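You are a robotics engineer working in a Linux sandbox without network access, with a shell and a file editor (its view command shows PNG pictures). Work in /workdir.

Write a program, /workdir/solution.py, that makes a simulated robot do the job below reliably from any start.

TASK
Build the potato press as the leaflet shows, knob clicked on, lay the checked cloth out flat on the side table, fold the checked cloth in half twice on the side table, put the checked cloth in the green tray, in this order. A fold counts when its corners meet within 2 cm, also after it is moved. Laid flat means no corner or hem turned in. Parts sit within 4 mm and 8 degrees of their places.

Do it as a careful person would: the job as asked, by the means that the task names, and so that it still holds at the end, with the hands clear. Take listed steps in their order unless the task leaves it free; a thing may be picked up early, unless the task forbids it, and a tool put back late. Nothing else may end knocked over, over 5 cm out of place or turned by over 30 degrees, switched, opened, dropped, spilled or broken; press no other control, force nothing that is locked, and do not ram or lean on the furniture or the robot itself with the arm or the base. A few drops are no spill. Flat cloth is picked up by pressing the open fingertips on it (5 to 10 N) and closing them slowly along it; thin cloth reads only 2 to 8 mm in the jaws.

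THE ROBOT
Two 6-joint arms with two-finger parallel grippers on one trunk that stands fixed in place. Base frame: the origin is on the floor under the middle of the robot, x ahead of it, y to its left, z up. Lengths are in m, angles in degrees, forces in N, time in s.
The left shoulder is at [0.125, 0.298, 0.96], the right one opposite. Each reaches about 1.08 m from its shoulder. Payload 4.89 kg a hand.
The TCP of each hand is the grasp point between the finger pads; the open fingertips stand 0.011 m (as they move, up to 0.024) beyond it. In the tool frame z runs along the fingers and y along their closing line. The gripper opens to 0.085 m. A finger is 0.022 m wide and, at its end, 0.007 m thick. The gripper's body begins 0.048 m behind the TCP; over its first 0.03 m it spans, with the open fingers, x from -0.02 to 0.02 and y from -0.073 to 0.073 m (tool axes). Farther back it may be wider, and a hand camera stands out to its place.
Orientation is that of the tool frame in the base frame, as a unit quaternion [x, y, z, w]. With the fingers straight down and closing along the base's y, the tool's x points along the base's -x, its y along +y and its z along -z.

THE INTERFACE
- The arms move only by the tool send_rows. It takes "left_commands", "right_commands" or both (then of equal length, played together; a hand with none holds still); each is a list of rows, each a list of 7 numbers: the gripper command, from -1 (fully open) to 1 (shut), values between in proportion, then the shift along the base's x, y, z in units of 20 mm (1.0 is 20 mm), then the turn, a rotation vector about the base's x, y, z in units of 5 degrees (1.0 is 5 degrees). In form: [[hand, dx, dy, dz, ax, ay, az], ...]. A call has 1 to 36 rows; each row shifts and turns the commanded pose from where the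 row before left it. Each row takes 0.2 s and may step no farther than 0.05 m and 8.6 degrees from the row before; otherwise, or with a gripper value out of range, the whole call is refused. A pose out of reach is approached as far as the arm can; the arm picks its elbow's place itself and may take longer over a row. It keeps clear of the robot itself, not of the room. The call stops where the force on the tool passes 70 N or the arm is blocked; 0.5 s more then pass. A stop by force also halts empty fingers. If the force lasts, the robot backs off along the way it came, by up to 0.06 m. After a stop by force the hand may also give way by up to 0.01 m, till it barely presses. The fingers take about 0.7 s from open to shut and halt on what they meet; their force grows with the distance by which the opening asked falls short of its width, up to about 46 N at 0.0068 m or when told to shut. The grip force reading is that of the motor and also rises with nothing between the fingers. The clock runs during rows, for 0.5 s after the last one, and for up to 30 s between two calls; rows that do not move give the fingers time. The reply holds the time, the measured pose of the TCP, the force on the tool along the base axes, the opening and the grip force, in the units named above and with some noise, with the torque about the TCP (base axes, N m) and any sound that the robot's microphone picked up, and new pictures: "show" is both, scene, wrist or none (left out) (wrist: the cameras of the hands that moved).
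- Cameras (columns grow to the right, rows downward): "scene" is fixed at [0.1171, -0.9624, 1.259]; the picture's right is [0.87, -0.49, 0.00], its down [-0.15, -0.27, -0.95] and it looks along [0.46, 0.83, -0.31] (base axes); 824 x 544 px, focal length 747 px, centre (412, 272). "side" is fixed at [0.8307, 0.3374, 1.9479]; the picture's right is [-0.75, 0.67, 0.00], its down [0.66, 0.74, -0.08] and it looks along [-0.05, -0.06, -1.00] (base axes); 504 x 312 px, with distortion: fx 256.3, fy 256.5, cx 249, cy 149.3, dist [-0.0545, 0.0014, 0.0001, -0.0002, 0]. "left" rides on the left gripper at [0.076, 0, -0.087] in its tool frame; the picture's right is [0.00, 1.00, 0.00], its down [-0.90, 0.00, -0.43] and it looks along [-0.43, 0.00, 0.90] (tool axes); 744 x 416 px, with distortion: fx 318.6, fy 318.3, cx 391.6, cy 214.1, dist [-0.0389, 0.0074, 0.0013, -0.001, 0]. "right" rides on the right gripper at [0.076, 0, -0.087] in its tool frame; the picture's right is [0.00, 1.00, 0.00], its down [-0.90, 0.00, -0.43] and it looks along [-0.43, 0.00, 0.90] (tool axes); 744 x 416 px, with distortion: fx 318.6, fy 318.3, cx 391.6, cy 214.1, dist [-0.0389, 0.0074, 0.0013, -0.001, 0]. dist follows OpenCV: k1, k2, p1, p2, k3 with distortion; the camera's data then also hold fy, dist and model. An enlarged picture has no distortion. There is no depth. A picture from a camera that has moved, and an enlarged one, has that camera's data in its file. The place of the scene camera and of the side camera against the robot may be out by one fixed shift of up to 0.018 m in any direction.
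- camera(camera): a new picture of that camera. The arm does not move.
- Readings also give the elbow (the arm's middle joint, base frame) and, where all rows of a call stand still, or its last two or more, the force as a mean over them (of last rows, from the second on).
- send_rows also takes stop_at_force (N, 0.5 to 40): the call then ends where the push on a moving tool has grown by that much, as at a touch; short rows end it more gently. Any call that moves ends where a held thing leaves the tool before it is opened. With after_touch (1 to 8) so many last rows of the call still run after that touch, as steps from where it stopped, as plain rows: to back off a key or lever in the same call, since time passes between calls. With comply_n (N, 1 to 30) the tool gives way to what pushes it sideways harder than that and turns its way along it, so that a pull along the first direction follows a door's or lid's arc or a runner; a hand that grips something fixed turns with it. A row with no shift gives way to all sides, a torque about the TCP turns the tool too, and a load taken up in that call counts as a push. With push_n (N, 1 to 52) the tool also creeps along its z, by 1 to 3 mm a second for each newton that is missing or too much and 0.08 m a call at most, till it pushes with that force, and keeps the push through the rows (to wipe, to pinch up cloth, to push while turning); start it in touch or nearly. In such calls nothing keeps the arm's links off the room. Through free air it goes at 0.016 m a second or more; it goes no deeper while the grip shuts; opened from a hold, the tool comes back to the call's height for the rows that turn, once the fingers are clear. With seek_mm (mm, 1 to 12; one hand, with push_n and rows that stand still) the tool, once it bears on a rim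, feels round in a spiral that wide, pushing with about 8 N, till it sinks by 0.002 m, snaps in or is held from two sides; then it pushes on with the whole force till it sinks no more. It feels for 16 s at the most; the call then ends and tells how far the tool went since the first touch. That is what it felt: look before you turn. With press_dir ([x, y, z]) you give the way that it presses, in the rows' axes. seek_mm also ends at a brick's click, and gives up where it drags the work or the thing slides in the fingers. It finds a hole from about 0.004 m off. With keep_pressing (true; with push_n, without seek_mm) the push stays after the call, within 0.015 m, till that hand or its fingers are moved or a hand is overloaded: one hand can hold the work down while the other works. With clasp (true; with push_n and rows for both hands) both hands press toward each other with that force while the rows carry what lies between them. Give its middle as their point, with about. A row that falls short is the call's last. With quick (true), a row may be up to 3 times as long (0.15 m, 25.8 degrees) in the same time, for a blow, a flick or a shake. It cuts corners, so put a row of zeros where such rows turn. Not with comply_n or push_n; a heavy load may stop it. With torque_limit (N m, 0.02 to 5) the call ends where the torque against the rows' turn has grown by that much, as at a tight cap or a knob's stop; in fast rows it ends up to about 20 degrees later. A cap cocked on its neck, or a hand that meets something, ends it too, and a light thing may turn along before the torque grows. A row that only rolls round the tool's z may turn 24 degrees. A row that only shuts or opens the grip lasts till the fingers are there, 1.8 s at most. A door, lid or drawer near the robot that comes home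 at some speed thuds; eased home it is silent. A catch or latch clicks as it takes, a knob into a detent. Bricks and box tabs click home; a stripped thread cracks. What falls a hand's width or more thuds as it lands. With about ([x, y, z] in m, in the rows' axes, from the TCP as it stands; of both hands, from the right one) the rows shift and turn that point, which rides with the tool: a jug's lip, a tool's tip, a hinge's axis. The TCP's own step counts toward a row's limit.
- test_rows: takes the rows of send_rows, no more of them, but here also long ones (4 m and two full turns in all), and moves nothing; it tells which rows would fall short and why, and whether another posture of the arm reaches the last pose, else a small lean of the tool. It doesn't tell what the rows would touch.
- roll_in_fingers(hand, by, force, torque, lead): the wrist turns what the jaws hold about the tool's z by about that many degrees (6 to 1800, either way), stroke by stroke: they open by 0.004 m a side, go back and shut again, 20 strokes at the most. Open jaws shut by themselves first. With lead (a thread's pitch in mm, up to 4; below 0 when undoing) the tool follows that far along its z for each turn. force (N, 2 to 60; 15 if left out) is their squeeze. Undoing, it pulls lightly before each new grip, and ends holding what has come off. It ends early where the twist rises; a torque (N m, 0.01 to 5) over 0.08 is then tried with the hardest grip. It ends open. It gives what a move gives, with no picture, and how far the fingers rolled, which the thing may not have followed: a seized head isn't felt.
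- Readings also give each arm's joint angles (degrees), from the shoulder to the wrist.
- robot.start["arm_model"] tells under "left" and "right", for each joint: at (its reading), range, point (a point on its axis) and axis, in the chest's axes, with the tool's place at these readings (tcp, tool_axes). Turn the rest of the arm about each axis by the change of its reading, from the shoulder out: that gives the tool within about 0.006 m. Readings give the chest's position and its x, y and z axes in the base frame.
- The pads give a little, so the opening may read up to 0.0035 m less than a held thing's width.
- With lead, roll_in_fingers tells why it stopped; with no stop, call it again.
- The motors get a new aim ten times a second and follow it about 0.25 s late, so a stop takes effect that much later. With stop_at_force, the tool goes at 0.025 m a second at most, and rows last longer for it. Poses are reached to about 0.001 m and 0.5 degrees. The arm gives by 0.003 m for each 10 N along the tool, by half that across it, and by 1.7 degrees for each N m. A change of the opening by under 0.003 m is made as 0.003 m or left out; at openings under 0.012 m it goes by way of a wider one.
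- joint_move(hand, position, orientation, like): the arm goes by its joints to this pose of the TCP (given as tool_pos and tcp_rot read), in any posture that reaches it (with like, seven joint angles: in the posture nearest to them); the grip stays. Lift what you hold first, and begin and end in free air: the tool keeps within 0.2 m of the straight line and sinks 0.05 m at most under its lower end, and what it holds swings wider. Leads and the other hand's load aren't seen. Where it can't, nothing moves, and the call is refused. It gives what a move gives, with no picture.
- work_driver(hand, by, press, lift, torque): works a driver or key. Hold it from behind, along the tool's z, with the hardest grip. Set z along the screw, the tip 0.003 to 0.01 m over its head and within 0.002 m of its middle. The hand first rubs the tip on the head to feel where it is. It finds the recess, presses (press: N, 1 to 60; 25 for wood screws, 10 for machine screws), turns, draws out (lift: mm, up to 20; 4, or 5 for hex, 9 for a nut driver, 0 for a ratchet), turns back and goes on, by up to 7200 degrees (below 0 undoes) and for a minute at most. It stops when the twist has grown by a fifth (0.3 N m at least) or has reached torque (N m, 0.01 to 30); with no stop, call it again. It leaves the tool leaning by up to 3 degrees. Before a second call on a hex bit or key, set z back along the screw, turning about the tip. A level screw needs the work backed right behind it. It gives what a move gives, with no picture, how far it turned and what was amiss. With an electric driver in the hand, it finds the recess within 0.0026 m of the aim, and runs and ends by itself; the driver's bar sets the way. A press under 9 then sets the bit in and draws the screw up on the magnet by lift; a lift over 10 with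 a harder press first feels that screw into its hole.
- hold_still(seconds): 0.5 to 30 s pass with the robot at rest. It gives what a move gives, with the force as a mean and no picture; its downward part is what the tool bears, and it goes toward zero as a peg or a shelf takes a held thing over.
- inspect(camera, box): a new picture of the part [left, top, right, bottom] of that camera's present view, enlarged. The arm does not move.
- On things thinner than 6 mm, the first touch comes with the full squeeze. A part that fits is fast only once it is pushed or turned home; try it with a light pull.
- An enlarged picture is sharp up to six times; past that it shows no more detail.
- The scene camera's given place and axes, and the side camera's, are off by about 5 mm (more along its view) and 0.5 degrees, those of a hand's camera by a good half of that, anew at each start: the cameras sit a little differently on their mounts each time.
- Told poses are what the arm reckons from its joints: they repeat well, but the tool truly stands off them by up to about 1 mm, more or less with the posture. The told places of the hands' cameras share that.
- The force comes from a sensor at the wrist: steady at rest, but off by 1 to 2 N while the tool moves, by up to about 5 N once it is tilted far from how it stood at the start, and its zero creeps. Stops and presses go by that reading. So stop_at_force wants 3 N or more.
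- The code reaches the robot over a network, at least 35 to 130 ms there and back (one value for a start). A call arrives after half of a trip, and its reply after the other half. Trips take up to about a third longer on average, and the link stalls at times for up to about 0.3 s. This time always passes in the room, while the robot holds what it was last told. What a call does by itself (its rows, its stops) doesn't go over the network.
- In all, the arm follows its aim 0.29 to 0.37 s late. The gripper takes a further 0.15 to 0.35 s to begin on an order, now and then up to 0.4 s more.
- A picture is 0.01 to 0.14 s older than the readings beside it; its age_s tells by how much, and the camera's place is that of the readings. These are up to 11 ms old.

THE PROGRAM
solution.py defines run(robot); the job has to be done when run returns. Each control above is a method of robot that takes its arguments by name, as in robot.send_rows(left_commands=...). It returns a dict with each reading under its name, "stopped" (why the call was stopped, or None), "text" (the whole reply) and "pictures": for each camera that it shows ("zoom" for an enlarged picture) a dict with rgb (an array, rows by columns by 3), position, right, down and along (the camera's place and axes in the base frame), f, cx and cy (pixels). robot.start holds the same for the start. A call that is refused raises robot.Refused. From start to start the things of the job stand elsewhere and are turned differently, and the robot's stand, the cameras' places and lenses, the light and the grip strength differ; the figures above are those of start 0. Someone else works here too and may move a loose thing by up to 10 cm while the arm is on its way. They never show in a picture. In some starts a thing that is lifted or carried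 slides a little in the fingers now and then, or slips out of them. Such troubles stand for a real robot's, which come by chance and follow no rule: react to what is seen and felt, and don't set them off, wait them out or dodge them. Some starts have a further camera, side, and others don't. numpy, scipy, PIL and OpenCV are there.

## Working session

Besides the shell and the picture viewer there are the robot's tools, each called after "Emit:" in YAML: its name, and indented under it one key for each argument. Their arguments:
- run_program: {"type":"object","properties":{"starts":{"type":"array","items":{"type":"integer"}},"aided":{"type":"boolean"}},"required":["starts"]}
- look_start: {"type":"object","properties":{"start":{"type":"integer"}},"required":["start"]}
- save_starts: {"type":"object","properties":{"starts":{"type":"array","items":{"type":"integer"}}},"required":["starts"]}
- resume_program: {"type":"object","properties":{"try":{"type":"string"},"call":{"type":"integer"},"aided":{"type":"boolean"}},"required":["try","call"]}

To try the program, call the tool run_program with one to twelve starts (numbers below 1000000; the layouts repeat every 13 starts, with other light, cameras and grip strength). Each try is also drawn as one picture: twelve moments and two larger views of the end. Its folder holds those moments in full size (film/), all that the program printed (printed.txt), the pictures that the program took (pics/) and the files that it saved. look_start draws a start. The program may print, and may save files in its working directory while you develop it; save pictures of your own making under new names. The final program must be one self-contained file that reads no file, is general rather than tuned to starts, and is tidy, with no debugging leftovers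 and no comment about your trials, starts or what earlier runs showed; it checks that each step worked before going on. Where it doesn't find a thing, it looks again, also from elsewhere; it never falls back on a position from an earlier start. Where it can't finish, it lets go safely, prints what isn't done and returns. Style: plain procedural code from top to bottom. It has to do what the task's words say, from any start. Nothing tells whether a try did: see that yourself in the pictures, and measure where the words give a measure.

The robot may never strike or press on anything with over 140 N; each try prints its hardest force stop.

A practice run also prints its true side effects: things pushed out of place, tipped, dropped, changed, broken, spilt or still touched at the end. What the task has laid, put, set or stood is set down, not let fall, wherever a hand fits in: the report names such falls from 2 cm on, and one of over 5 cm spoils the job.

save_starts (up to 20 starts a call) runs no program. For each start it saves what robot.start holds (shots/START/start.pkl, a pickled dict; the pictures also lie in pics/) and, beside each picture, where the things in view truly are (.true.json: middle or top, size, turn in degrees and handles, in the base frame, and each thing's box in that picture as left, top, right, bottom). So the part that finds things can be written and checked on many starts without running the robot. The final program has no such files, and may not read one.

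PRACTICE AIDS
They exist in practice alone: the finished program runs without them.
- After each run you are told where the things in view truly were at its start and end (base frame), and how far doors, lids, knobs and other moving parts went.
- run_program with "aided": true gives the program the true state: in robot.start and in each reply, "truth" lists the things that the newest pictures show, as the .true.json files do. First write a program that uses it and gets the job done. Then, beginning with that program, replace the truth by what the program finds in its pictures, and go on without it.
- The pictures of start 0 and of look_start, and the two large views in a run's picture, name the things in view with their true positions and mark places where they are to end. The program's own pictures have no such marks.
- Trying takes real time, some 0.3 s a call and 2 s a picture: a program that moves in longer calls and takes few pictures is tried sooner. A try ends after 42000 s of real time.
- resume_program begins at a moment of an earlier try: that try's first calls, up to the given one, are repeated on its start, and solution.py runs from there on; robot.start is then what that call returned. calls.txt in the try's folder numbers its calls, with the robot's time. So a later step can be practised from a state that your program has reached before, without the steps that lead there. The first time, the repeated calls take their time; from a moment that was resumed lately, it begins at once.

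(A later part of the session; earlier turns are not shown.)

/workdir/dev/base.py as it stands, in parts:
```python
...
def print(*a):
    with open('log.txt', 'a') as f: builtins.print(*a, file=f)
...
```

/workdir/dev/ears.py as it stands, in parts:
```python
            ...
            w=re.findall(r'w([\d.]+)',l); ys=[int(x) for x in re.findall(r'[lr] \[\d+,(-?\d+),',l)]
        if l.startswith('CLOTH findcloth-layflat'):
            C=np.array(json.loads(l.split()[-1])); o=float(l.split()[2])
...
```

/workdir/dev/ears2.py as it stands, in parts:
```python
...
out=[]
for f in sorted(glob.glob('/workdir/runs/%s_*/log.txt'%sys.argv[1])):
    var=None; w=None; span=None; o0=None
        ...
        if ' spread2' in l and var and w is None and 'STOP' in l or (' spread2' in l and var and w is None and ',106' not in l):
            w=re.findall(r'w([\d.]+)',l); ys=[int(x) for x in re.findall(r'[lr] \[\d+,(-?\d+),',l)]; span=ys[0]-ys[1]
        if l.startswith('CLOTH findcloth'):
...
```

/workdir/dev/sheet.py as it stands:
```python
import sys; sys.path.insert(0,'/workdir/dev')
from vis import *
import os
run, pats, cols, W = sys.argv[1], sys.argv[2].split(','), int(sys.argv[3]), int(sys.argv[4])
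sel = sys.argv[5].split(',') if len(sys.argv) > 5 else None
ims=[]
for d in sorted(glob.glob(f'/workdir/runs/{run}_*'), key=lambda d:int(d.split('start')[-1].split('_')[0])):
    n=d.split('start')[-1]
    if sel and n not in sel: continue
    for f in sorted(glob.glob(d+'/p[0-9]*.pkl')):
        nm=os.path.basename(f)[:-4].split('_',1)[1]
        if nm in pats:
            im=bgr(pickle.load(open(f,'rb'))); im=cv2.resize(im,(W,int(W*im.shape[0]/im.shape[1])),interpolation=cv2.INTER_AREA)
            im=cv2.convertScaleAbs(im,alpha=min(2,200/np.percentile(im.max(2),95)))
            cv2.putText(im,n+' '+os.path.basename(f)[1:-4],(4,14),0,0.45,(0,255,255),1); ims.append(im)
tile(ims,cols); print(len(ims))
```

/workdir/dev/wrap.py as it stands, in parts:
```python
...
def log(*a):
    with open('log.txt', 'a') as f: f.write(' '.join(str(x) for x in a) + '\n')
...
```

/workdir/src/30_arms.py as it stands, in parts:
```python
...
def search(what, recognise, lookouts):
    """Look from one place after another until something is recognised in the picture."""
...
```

Emit:
run_program:
  starts: [91,92,93,94,95,96,97,98,99,100,102,103]
  aided: true

```text
start 91: the program ran to its end; ended at 226 s after 153 calls; force stops 0; side effects: none; picture: runs/018_start91/film.png
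truly, at the start (base frame, m): press beaker middle [0.871, 0.436, 0.777], turned 27.0 degrees; press sieve middle [0.883, 0.665, 0.775], turned -50.0 degrees; press plunger middle [0.741, 0.639, 0.789], turned 76.0 degrees; guide lid middle [0.746, 0.454, 0.751], turned -90.0 degrees; press knob middle [0.671, 0.362, 0.755], turned -75.0 degrees; checked cloth middle [0.858, 0.165, 0.759], its own corners [[0.773, 0.204, 0.749], [0.833, 0.106, 0.741], [0.955, 0.112, 0.741], [0.897, 0.312, 0.741]], 28% lying open; side table top [0.895, 0.2, 0.74], turned -90.0 degrees; cloth tray top [0.909, -0.182, 0.744], turned -58.0 degrees; door lever middle [0.489, 0.972, 1.021], turned to -0.0 degrees (shut 0.0, open 40.0)
truly, at the end (base frame, m): press beaker middle [0.871, 0.436, 0.777], turned 27.0 degrees; press sieve middle [0.872, 0.436, 0.805], turned -89.0 degrees; press plunger middle [0.872, 0.437, 0.822], turned 41.0 degrees; guide lid middle [0.872, 0.437, 0.845], turned -170.0 degrees; press knob middle [0.69, 0.477, 0.758], turned -148.0 degrees; checked cloth middle [0.858, 0.165, 0.759], its own corners [[0.773, 0.204, 0.749], [0.833, 0.106, 0.741], [0.955, 0.112, 0.741], [0.897, 0.312, 0.741]], 28% lying open; side table top [0.895, 0.2, 0.74], turned -90.0 degrees; cloth tray top [0.909, -0.182, 0.744], turned -58.0 degrees
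truly, parts that move: door lever turns from 0 (shut) to 40 (open) degrees: -0 at the start, -0 to -0 on the way, -0 at the end
Not done: the knob is not where it was

start 92: the program ran to its end; ended at 409 s after 208 calls; force stops 0; side effects: none; picture: runs/018_start92/film.png
truly, at the start (base frame, m): press beaker middle [0.868, 0.509, 0.777], turned 35.0 degrees; press sieve middle [0.884, 0.684, 0.775], turned -173.0 degrees; press plunger middle [0.764, 0.662, 0.789], turned 48.0 degrees; guide lid middle [0.738, 0.516, 0.751], turned -85.0 degrees; press knob middle [0.851, 0.386, 0.755], turned 57.0 degrees; checked cloth middle [0.905, 0.207, 0.76], its own corners [[0.807, 0.223, 0.75], [0.872, 0.164, 0.741], [0.994, 0.139, 0.741], [0.984, 0.364, 0.747]], 32% lying open; cloth tray top [0.868, -0.178, 0.744], turned -65.0 degrees
truly, at the end (base frame, m): press beaker middle [0.861, 0.547, 0.777], turned 34.0 degrees; press sieve middle [0.862, 0.546, 0.805], turned 156.0 degrees; press plunger middle [0.863, 0.545, 0.822], turned 39.0 degrees; guide lid middle [0.863, 0.545, 0.845], turned -107.0 degrees; press knob middle [0.863, 0.545, 0.873], turned -71.0 degrees; checked cloth middle [0.783, 0.097, 0.744], its own corners [[0.636, 0.178, 0.741], [0.641, 0.175, 0.743], [0.93, 0.177, 0.742], [0.92, 0.177, 0.741]], 45% lying open; side table top [0.895, 0.2, 0.74], turned -90.0 degrees; cloth tray top [0.868, -0.178, 0.744], turned -65.0 degrees; green tray middle [0.868, -0.178, 0.752], turned -65.0 degrees
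Not done: the cloth is not in the fingers as it should be

start 93: the program ran to its end; ended at 475 s after 256 calls; force stops 0; side effects: none; picture: runs/018_start93/film.png
truly, at the start (base frame, m): press beaker middle [0.781, 0.367, 0.777], turned -83.0 degrees; press sieve middle [0.876, 0.505, 0.775], turned -29.0 degrees; press plunger middle [0.739, 0.72, 0.789], turned -128.0 degrees; guide lid middle [0.718, 0.555, 0.751], turned -119.0 degrees; press knob middle [0.642, 0.39, 0.755], turned -62.0 degrees; checked cloth middle [0.922, 0.186, 0.76], its own corners [[0.837, 0.208, 0.761], [0.894, 0.136, 0.741], [1.01, 0.121, 0.741], [0.974, 0.35, 0.741]], 29% lying open; side table top [0.895, 0.2, 0.74], turned -90.0 degrees; cloth tray top [0.865, -0.165, 0.744], turned -71.0 degrees; green tray middle [0.865, -0.165, 0.752], turned -71.0 degrees
truly, at the end (base frame, m): press beaker middle [0.782, 0.552, 0.777], turned -83.0 degrees; press sieve middle [0.782, 0.552, 0.805], turned -65.0 degrees; press plunger middle [0.783, 0.552, 0.822], turned -164.0 degrees; guide lid middle [0.782, 0.552, 0.845], turned -154.0 degrees; press knob middle [0.783, 0.552, 0.873], turned -97.0 degrees; checked cloth middle [0.877, -0.155, 0.749], its own corners [[0.94, -0.057, 0.751], [0.939, -0.063, 0.745], [0.917, -0.052, 0.746], [0.918, -0.055, 0.763]], 27% lying open; side table top [0.895, 0.2, 0.74], turned -90.0 degrees; cloth tray top [0.865, -0.165, 0.744], turned -71.0 degrees; green tray middle [0.865, -0.165, 0.752], turned -71.0 degrees
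truly, parts that move: door lever turns from 0 (shut) to 40 (open) degrees: -0 at the start, -0 to -0 on the way, -0 at the end

start 94: the program ran to its end; ended at 352 s after 201 calls; force stops 0; side effects: none; picture: runs/018_start94/film.png
truly, at the start (base frame, m): press beaker middle [0.817, 0.53, 0.777], turned 169.0 degrees; press sieve middle [0.876, 0.699, 0.775], turned 37.0 degrees; press plunger middle [0.726, 0.694, 0.789], turned 96.0 degrees; guide lid middle [0.646, 0.539, 0.751], turned -51.0 degrees; press knob middle [0.812, 0.414, 0.755], turned -63.0 degrees; checked cloth middle [0.887, 0.206, 0.762], its own corners [[0.796, 0.22, 0.749], [0.854, 0.148, 0.741], [0.96, 0.128, 0.741], [0.965, 0.355, 0.762]], 29% lying open; side table top [0.895, 0.2, 0.74], turned -90.0 degrees; cloth tray top [0.848, -0.153, 0.744], turned -117.0 degrees; door lever middle [0.489, 0.972, 1.021], turned to -0.0 degrees (shut 0.0, open 40.0); green tray middle [0.848, -0.153, 0.752], turned -117.0 degrees
truly, at the end (base frame, m): press beaker middle [0.81, 0.573, 0.777], turned 169.0 degrees; press sieve middle [0.81, 0.572, 0.805], turned 2.0 degrees; press plunger middle [0.811, 0.571, 0.822], turned 63.0 degrees; guide lid middle [0.811, 0.57, 0.845], turned -85.0 degrees; press knob middle [0.811, 0.571, 0.873], turned 158.0 degrees; checked cloth middle [0.858, -0.161, 0.754], its own corners [[0.95, -0.14, 0.745], [0.952, -0.121, 0.748], [0.961, -0.119, 0.755], [0.928, -0.128, 0.745]], 25% lying open; side table top [0.895, 0.2, 0.74], turned -90.0 degrees; cloth tray top [0.848, -0.153, 0.744], turned -117.0 degrees; green tray middle [0.848, -0.153, 0.752], turned -117.0 degrees
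truly, parts that move: door lever turns from 0 (shut) to 40 (open) degrees: -0 at the start, -0 to -0 on the way, -0 at the end

start 95: the program ran to its end; ended at 466 s after 238 calls; force stops 0; side effects: none; picture: runs/018_start95/film.png
truly, at the start (base frame, m): press beaker middle [0.765, 0.409, 0.777], turned 36.0 degrees; press sieve middle [0.895, 0.638, 0.775], turned -49.0 degrees; press plunger middle [0.773, 0.607, 0.789], turned 89.0 degrees; guide lid middle [0.663, 0.624, 0.751], turned -162.0 degrees; press knob middle [0.652, 0.451, 0.755], turned 24.0 degrees; checked cloth middle [0.819, 0.182, 0.76], its own corners [[0.744, 0.226, 0.741], [0.78, 0.135, 0.741], [0.916, 0.113, 0.741], [0.9, 0.333, 0.741]], 31% lying open; side table top [0.895, 0.2, 0.74], turned -90.0 degrees; cloth tray top [0.889, -0.061, 0.744], turned -97.0 degrees; green tray middle [0.889, -0.061, 0.752], turned -97.0 degrees
truly, at the end (base frame, m): press beaker middle [0.783, 0.644, 0.777], turned 37.0 degrees; press sieve middle [0.782, 0.643, 0.805], turned -95.0 degrees; press plunger middle [0.783, 0.644, 0.822], turned 70.0 degrees; guide lid middle [0.783, 0.643, 0.845], turned 164.0 degrees; press knob middle [0.783, 0.644, 0.873], turned -11.0 degrees; checked cloth middle [0.782, 0.188, 0.745], its own corners [[0.928, 0.253, 0.746], [0.924, 0.257, 0.745], [0.64, 0.277, 0.747], [0.643, 0.273, 0.745]], 44% lying open; side table top [0.895, 0.2, 0.74], turned -90.0 degrees; cloth tray top [0.889, -0.061, 0.744], turned -97.0 degrees
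truly, parts that move: door lever turns from 0 (shut) to 40 (open) degrees: -0 at the start, -0 to -0 on the way, -0 at the end
Not done: the cloth is not in the fingers as it should be

start 96: the program ran to its end; ended at 357 s after 201 calls; force stops 0; side effects: none; picture: runs/018_start96/film.png
truly, at the start (base frame, m): press beaker middle [0.765, 0.416, 0.777], turned -2.0 degrees; press sieve middle [0.872, 0.634, 0.775], turned -108.0 degrees; press plunger middle [0.683, 0.685, 0.789], turned -19.0 degrees; guide lid middle [0.737, 0.556, 0.751], turned -87.0 degrees; press knob middle [0.665, 0.354, 0.755], turned -13.0 degrees; checked cloth middle [0.857, 0.148, 0.759], its own corners [[0.764, 0.157, 0.75], [0.812, 0.087, 0.741], [0.938, 0.07, 0.741], [0.903, 0.309, 0.741]], 28% lying open; side table top [0.895, 0.2, 0.74], turned -90.0 degrees; cloth tray top [0.894, -0.114, 0.744], turned -99.0 degrees
truly, at the end (base frame, m): press beaker middle [0.784, 0.593, 0.777], turned -4.0 degrees; press sieve middle [0.784, 0.592, 0.805], turned -145.0 degrees; press plunger middle [0.785, 0.591, 0.822], turned -53.0 degrees; guide lid middle [0.784, 0.591, 0.845], turned -125.0 degrees; press knob middle [0.785, 0.591, 0.873], turned -110.0 degrees; checked cloth middle [0.907, -0.116, 0.754], its own corners [[0.989, -0.116, 0.745], [0.996, -0.055, 0.745], [0.993, -0.044, 0.754], [0.977, -0.066, 0.758]], 25% lying open; side table top [0.895, 0.2, 0.74], turned -90.0 degrees; cloth tray top [0.894, -0.114, 0.744], turned -99.0 degrees
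truly, parts that move: door lever turns from 0 (shut) to 40 (open) degrees: -0 at the start, -0 to -0 on the way, -0 at the end

start 97: the program ran to its end; ended at 442 s after 231 calls; force stops 0; side effects: none; picture: runs/018_start97/film.png
truly, at the start (base frame, m): press beaker middle [0.797, 0.457, 0.777], turned -80.0 degrees; press sieve middle [0.877, 0.641, 0.775], turned -85.0 degrees; press plunger middle [0.697, 0.701, 0.789], turned 137.0 degrees; guide lid middle [0.657, 0.551, 0.751], turned -46.0 degrees; press knob middle [0.67, 0.332, 0.755], turned -8.0 degrees; checked cloth middle [0.827, 0.215, 0.76], its own corners [[0.733, 0.242, 0.746], [0.798, 0.165, 0.741], [0.935, 0.163, 0.741], [0.826, 0.347, 0.741]], 27% lying open; side table top [0.895, 0.25, 0.74], turned -90.0 degrees; cloth tray top [0.792, -0.116, 0.744], turned -65.0 degrees; green tray middle [0.792, -0.116, 0.752], turned -65.0 degrees
truly, at the end (base frame, m): press beaker middle [0.783, 0.609, 0.777], turned -75.0 degrees; press sieve middle [0.783, 0.607, 0.805], turned -116.0 degrees; press plunger middle [0.784, 0.605, 0.822], turned 109.0 degrees; guide lid middle [0.784, 0.606, 0.845], turned -80.0 degrees; press knob middle [0.784, 0.605, 0.873], turned -32.0 degrees; checked cloth middle [0.784, 0.228, 0.741], its own corners [[0.94, 0.057, 0.758], [0.616, 0.063, 0.741], [0.616, 0.399, 0.741], [0.937, 0.391, 0.761]], 99% lying open; side table top [0.895, 0.25, 0.74], turned -90.0 degrees; cloth tray top [0.792, -0.116, 0.744], turned -65.0 degrees; green tray middle [0.792, -0.116, 0.752], turned -65.0 degrees
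truly, parts that move: door lever turns from 0 (shut) to 40 (open) degrees: -0 at the start, -0 to -0 on the way, -0 at the end
Not done: stopped in row 2 (right hand): the held thing left the tool; the commanded pose is now the measured one

start 98: the program ran to its end; ended at 343 s after 195 calls; force stops 0; side effects: none; picture: runs/018_start98/film.png
truly, at the start (base frame, m): press beaker middle [0.867, 0.447, 0.777], turned -80.0 degrees; press sieve middle [0.904, 0.587, 0.775], turned -84.0 degrees; press plunger middle [0.789, 0.657, 0.789], turned -11.0 degrees; guide lid middle [0.74, 0.393, 0.751], turned 11.0 degrees; press knob middle [0.656, 0.511, 0.755], turned 64.0 degrees; checked cloth middle [0.847, 0.15, 0.765], its own corners [[0.778, 0.184, 0.741], [0.834, 0.091, 0.741], [0.926, 0.086, 0.741], [0.846, 0.267, 0.764]], 18% lying open; cloth tray top [0.826, -0.069, 0.744], turned -104.0 degrees; green tray middle [0.826, -0.069, 0.752], turned -104.0 degrees; door lever middle [0.489, 0.972, 1.021], turned to -0.0 degrees (shut 0.0, open 40.0)
truly, at the end (base frame, m): press beaker middle [0.832, 0.643, 0.777], turned -80.0 degrees; press sieve middle [0.832, 0.641, 0.805], turned -90.0 degrees; press plunger middle [0.833, 0.64, 0.822], turned -46.0 degrees; guide lid middle [0.833, 0.641, 0.845], turned -68.0 degrees; press knob middle [0.833, 0.64, 0.873], turned 29.0 degrees; checked cloth middle [0.917, 0.263, 0.748], its own corners [[0.899, 0.152, 0.757], [0.881, 0.071, 0.765], [0.769, 0.363, 0.741], [0.902, 0.379, 0.744]], 47% lying open; side table top [0.895, 0.2, 0.74], turned -90.0 degrees; cloth tray top [0.826, -0.069, 0.744], turned -104.0 degrees; green tray middle [0.826, -0.069, 0.752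], turned -104.0 degrees
truly, parts that move: door lever turns from 0 (shut) to 40 (open) degrees: -0 at the start, -0 to -0 on the way, -0 at the end
Not done: an arm fell short of its aim

start 99: the program ran to its end; ended at 403 s after 211 calls; force stops 0; side effects: none; picture: runs/018_start99/film.png
truly, at the start (base frame, m): press beaker middle [0.9, 0.45, 0.777], turned -45.0 degrees; press sieve middle [0.899, 0.63, 0.775], turned -164.0 degrees; press plunger middle [0.696, 0.642, 0.789], turned 173.0 degrees; guide lid middle [0.69, 0.422, 0.751], turned 70.0 degrees; press knob middle [0.789, 0.468, 0.755], turned 10.0 degrees; checked cloth middle [0.862, 0.168, 0.761], its own corners [[0.777, 0.213, 0.752], [0.827, 0.123, 0.741], [0.923, 0.07, 0.741], [0.964, 0.298, 0.741]], 30% lying open; side table top [0.895, 0.2, 0.74], turned -90.0 degrees; cloth tray top [0.858, -0.165, 0.744], turned -116.0 degrees
truly, at the end (base frame, m): press beaker middle [0.881, 0.562, 0.777], turned -45.0 degrees; press sieve middle [0.881, 0.561, 0.805], turned 161.0 degrees; press plunger middle [0.881, 0.56, 0.822], turned 137.0 degrees; guide lid middle [0.881, 0.56, 0.845], turned -10.0 degrees; press knob middle [0.881, 0.56, 0.873], turned -40.0 degrees; checked cloth middle [0.864, -0.176, 0.753], its own corners [[0.929, -0.165, 0.745], [0.95, -0.145, 0.754], [0.977, -0.171, 0.745], [0.963, -0.141, 0.745]], 26% lying open; side table top [0.895, 0.2, 0.74], turned -90.0 degrees; cloth tray top [0.857, -0.165, 0.744], turned -116.0 degrees; green tray middle [0.857, -0.165, 0.752], turned -116.0 degrees
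truly, parts that move: door lever turns from 0 (shut) to 40 (open) degrees: -0 at the start, -0 to -0 on the way, -0 at the end

start 100: the program ran to its end; ended at 217 s after 132 calls; force stops 0; side effects: none; picture: runs/018_start100/film.png
truly, at the start (base frame, m): press beaker middle [0.878, 0.495, 0.777], turned -58.0 degrees; press sieve middle [0.882, 0.663, 0.775], turned -1.0 degrees; press plunger middle [0.745, 0.585, 0.789], turned -90.0 degrees; guide lid middle [0.708, 0.346, 0.751], turned 179.0 degrees; press knob middle [0.666, 0.677, 0.755], turned -113.0 degrees; checked cloth middle [0.828, 0.141, 0.762], its own corners [[0.738, 0.175, 0.748], [0.795, 0.091, 0.741], [0.908, 0.054, 0.741], [0.908, 0.291, 0.741]], 31% lying open; side table top [0.895, 0.2, 0.74], turned -90.0 degrees; cloth tray top [0.839, -0.08, 0.744], turned -94.0 degrees; green tray middle [0.839, -0.08, 0.752], turned -94.0 degrees; door lever middle [0.489, 0.972, 1.021], turned to -0.0 degrees (shut 0.0, open 40.0)
truly, at the end (base frame, m): press beaker middle [0.888, 0.438, 0.777], turned -68.0 degrees; press sieve middle [0.889, 0.436, 0.805], turned -25.0 degrees; press plunger middle [0.874, 0.574, 0.777], turned 160.0 degrees; guide lid middle [0.875, 0.565, 0.779], turned -163.0 degrees; press knob middle [0.864, 0.622, 0.762], turned 166.0 degrees; checked cloth middle [0.828, 0.141, 0.762], its own corners [[0.738, 0.175, 0.748], [0.795, 0.091, 0.741], [0.908, 0.054, 0.741], [0.908, 0.291, 0.741]], 31% lying open; side table top [0.895, 0.2, 0.74], turned -90.0 degrees; cloth tray top [0.839, -0.08, 0.744], turned -94.0 degrees; potato press leaflet middle [1.074, 0.603, 0.873], turned -91.0 degrees
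truly, parts that move: door lever turns from 0 (shut) to 40 (open) degrees: -0 at the start, -0 to -0 on the way, -0 at the end
Not done: an arm fell short of its aim
CRASH py", line 399, in move
    raise Failed("an arm fell short of its aim")
<run_path>.Failed: an arm fell short of its aim

start 102: the program ran to its end; ended at 396 s after 214 calls; force stops 0; side effects: none; picture: runs/018_start102/film.png
truly, at the start (base frame, m): press beaker middle [0.678, 0.304, 0.777], turned 115.0 degrees; press sieve middle [0.896, 0.579, 0.775], turned 109.0 degrees; press plunger middle [0.685, 0.686, 0.789], turned -166.0 degrees; guide lid middle [0.745, 0.504, 0.751], turned -92.0 degrees; press knob middle [0.765, 0.403, 0.755], turned -91.0 degrees; checked cloth middle [0.868, 0.136, 0.762], its own corners [[0.776, 0.176, 0.741], [0.844, 0.078, 0.741], [0.947, 0.069, 0.741], [0.885, 0.293, 0.741]], 30% lying open; side table top [0.895, 0.2, 0.74], turned -90.0 degrees; cloth tray top [0.838, -0.102, 0.744], turned -120.0 degrees; green tray middle [0.838, -0.102, 0.752], turned -120.0 degrees; door lever middle [0.489, 0.972, 1.021], turned to -0.0 degrees (shut 0.0, open 40.0)
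truly, at the end (base frame, m): press beaker middle [0.733, 0.624, 0.777], turned 116.0 degrees; press sieve middle [0.734, 0.622, 0.805], turned 75.0 degrees; press plunger middle [0.735, 0.622, 0.822], turned 159.0 degrees; guide lid middle [0.734, 0.621, 0.845], turned -112.0 degrees; press knob middle [0.735, 0.622, 0.873], turned -80.0 degrees; checked cloth middle [0.853, -0.109, 0.751], its own corners [[0.96, -0.082, 0.745], [0.962, -0.08, 0.746], [0.958, -0.075, 0.754], [0.948, -0.082, 0.745]], 26% lying open; side table top [0.895, 0.2, 0.74], turned -90.0 degrees; cloth tray top [0.838, -0.102, 0.744], turned -120.0 degrees; green tray middle [0.838, -0.102, 0.752], turned -120.0 degrees
truly, parts that move: door lever turns from 0 (shut) to 40 (open) degrees: -0 at the start, -0 to -0 on the way, -0 at the end

start 103: the program ran to its end; ended at 435 s after 246 calls; force stops 0; side effects: none; picture: runs/018_start103/film.png
truly, at the start (base frame, m): press beaker middle [0.874, 0.477, 0.777], turned -55.0 degrees; press sieve middle [0.862, 0.625, 0.775], turned -125.0 degrees; press plunger middle [0.718, 0.646, 0.789], turned -44.0 degrees; guide lid middle [0.717, 0.504, 0.751], turned -90.0 degrees; press knob middle [0.673, 0.352, 0.755], turned 111.0 degrees; checked cloth middle [0.818, 0.135, 0.766], its own corners [[0.751, 0.177, 0.748], [0.785, 0.082, 0.741], [0.913, 0.059, 0.744], [0.792, 0.207, 0.78]], 19% lying open; side table top [0.895, 0.2, 0.74], turned -90.0 degrees; cloth tray top [0.925, -0.111, 0.744], turned -69.0 degrees
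truly, at the end (base frame, m): press beaker middle [0.851, 0.611, 0.777], turned -57.0 degrees; press sieve middle [0.851, 0.61, 0.805], turned -147.0 degrees; press plunger middle [0.853, 0.609, 0.822], turned -79.0 degrees; guide lid middle [0.853, 0.609, 0.845], turned -127.0 degrees; press knob middle [0.853, 0.609, 0.873], turned 74.0 degrees; checked cloth middle [0.797, 0.21, 0.75], its own corners [[0.652, 0.223, 0.741], [0.679, 0.085, 0.741], [0.836, 0.092, 0.743], [0.971, 0.275, 0.772]], 47% lying open; side table top [0.895, 0.2, 0.74], turned -90.0 degrees; cloth tray top [0.925, -0.111, 0.744], turned -69.0 degrees
truly, parts that move: door lever turns from 0 (shut) to 40 (open) degrees: -0 at the start, -0 to -0 on the way, -0 at the end
Not done: the cloth does not come flat
```

```bash
cd /workdir; cat > dev/sum.py <<'E'
"""sum.py RUN [starts] : compact fold summary"""
import sys,glob,re,numpy as np
run=sys.argv[1]; sel=sys.argv[2].split(',') if len(sys.argv)>2 else None
for d in sorted(glob.glob(f'/workdir/runs/{run}_*'),key=lambda d:int(d.split('start')[-1].split('_')[0])):
    n=d.split('start')[-1]
    if sel and n not in sel: continue
    out=[]
    for l in open(d+'/log.txt'):
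        if l.startswith('CLOTH'):
            t=l.split(); c=np.array(eval(t[3])); tag=t[1].replace('findcloth-','').replace('Z','')
            if tag=='layflat': out.append('L%s'%t[2]+(':'+','.join(map(str,c[:,2])) if float(t[2])>.9 else ''))
            elif tag in('foldonce','undone'):
                o=np.argsort(c[:,0]); f=lambda a,b:(lambda v:'%d,%d,%d'%tuple(v))((c[a]-c[b])*(1 if c[a,2]>=c[b,2] else -1)); out.append('%s[%s %s]'%(tag[:5],f(*o[:2]),f(*o[2:])))
            else:
                D=np.linalg.norm(c[:,None]-c,axis=2).max(); Dx=np.linalg.norm(c[:,None,:2]-c[:,:2],axis=2).max()
                out.append('%s=%d/%d'%(tag,D,Dx)+('(%d,%d,%d)'%tuple(np.ptp(c,axis=0)) if tag in('foldagain','putintray') else ''))
        elif re.search(r'gather/|clamp|set_fingers/put_in',l) and l.startswith('  ') and 'pic' not in l and 'set_fingers/gather' not in l:
            out.append(l.split()[2].split('/')[-1].replace('take_','').replace('fold_','f')[:4]+'w'+','.join(re.findall(r' w([\d.]+)',l)))
        elif l.startswith('FAIL') and not re.match(r'FAIL (pinch|build|lay_flat)',l): out.append('<'+l.split()[1]+':'+l.split(']',1)[1].strip()[-24:][:24]+'>' if 'stopped' not in l else '<'+l.split()[1]+':'+l.split('):')[1][:22]+'>')
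        elif l.startswith('OK smooth'): out.append('iron')
        elif l.startswith('OK draw_out'): out.append('draw')
    print(n,' '.join(out))
E
python dev/sum.py 018 92,93,94,95,96,97,98,99,102,103
```

```text
92 L0.32 tipw2.0 tipw2.0 L0.85 hemw2.4,2.4 L0.92:1,3,10,1 hemw2.4,1.5 L0.99:13,1,1,16 iron L1.0:6,1,1,16 foncw2.4,2.4 foldonceturned=342/342 fagaw2.4,3.6 undon[6,-3,2 4,3,1] fagaw2.4 undon[5,-3,2 7,1,1] fagaw2.4 <fold_again: fingers as it should be>
93 <take:the plunger has moved> L0.29 tipw2.0 tipw1.5 L1.0:6,1,1,19 hemw2.4,0.0 <take_hem: fingers as it should be> L0.99:5,1,1,19 hemw2.4,1.2 L1.0:2,3,11,1 hemw2.4,2.0 L0.98:14,1,1,18 iron L0.99:9,1,1,13 foncw2.4,2.4 foldo[-2,1,1 -8,0,12] fagaw2.4,4.8 undon[-2,0,1 -9,-1,12] fagaw2.7 f2hang=50/47 f2laid=34/29 foldagain=35/29(25,20,20) clamp0=35/29 put_w3.2 clamp1=36/30 carry=46/42 intray=28/24 putintray=28/24(23,11,18)
94 L0.29 tipw1.9 tipw2.7 L0.87 hemw1.5,2.3 L1.0:2,12,1,2 foncw2.3,2.3 foldo[2,-1,4 0,9,4] fagaw4.9,4.9 f2hang=27/27 f2laid=11/10 foldagain=11/10(9,8,9) clamp0=11/10 put_w4.2 clamp1=10/10 carry=50/48 intray=34/33 putintray=35/34(33,21,10)
95 L0.31 tipw2.3 tipw7.3 L0.46 tipw1.7 tipw0.0 tipw0.0 tipw2.3 L0.67 hemw2.0,2.3 L0.86 hemw1.7,2.6 L1.0:1,1,3,1 iron L1.0:1,1,3,1 foncw2.3,2.3 foldo[-5,3,2 4,-8,2] fagaw2.3,3.3 undon[-5,3,3 4,-5,2] fagaw2.3 undon[-3,5,2 3,-4,1] fagaw2.3 <fold_again: fingers as it should be>
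96 L0.28 tipw2.0 tipw1.6 L0.88 hemw1.6,2.4 L0.98:1,15,6,2 foncw2.4,2.4 foldo[1,-1,3 -5,9,5] fagaw5.2,5.2 f2hang=28/27 f2laid=11/10 foldagain=11/10(9,6,6) clamp0=11/10 put_w4.0 clamp1=11/10 carry=44/41 intray=73/73 putintray=72/72(19,72,13)
97 L0.27 tipw2.0 draw L0.34 tipw2.4 tipw1.6 L0.78 hemw2.4,2.4 L0.91:1,3,6,1 hemw2.4,1.6 L1.0:3,1,1,21 hemw2.4,0.0 <take_hem: the held thing left t> L1.0:2,-8,1,21 hemw2.4,2.4 L0.91:1,3,4,1 hemw2.4,2.0 <take_hem: the held thing left t> L0.91:1,3,4,1 hemw2.4,2.4
98 L0.18 tipw0.0 tipw0.0 tipw3.3 draw L0.26 tipw1.9 tipw3.0 L0.47 <take_hem:rm fell short of its aim> L0.47 <take_hem:rm fell short of its aim> L0.47 <take_hem:rm fell short of its aim> L0.47 <take_hem:rm fell short of its aim> L0.47 <take_hem:rm fell short of its aim> L0.47 <take_hem:rm fell short of its aim>
99 L0.3 tipw2.3 tipw1.6 L0.86 hemw1.6,2.0 L0.99:3,10,16,1 foncw2.3,2.3 foldonceturned=339/339 fagaw2.0,3.6 undon[-13,19,4 -15,13,0] fagaw2.3 undon[-7,28,3 -12,9,1] fagaw4.0 f2hang=60/45 f2laid=60/60 foldagain=60/60(45,41,7) clamp0=60/60 put_w2.9 clamp1=60/60 carry=57/56 intray=44/44 putintray=48/48(48,30,9)
102 L0.3 tipw2.4 draw L0.39 tipw2.4 tipw2.0 L0.75 hemw1.6,2.4 L1.0:1,12,4,1 foncw2.4,2.4 foldo[3,2,1 -2,0,5] fagaw6.0,3.6 f2hang=26/26 f2laid=14/10 foldagain=15/10(8,8,11) clamp0=15/10 put_w4.4 clamp1=15/10 carry=25/24 intray=15/14 putintray=15/14(14,7,9)
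103 L0.19 tipw2.0 draw L0.22 tipw2.4 tipw0.0 tipw6.1 L0.26 tipw1.7 draw L0.33 tipw2.0 tipw3.1 L0.46 tipw1.7 tipw0.0 tipw0.0 tipw1.7 L0.44 tipw3.1 draw L0.43 tipw2.7 draw L0.43 tipw2.4 draw
```

```bash
cd /workdir && python dev/sheet.py 018 findcloth-foldagainZ,clamp1r,carrys,findcloth-putintrayZ 4 400 93,94,96,99,102
```

```text
20
```

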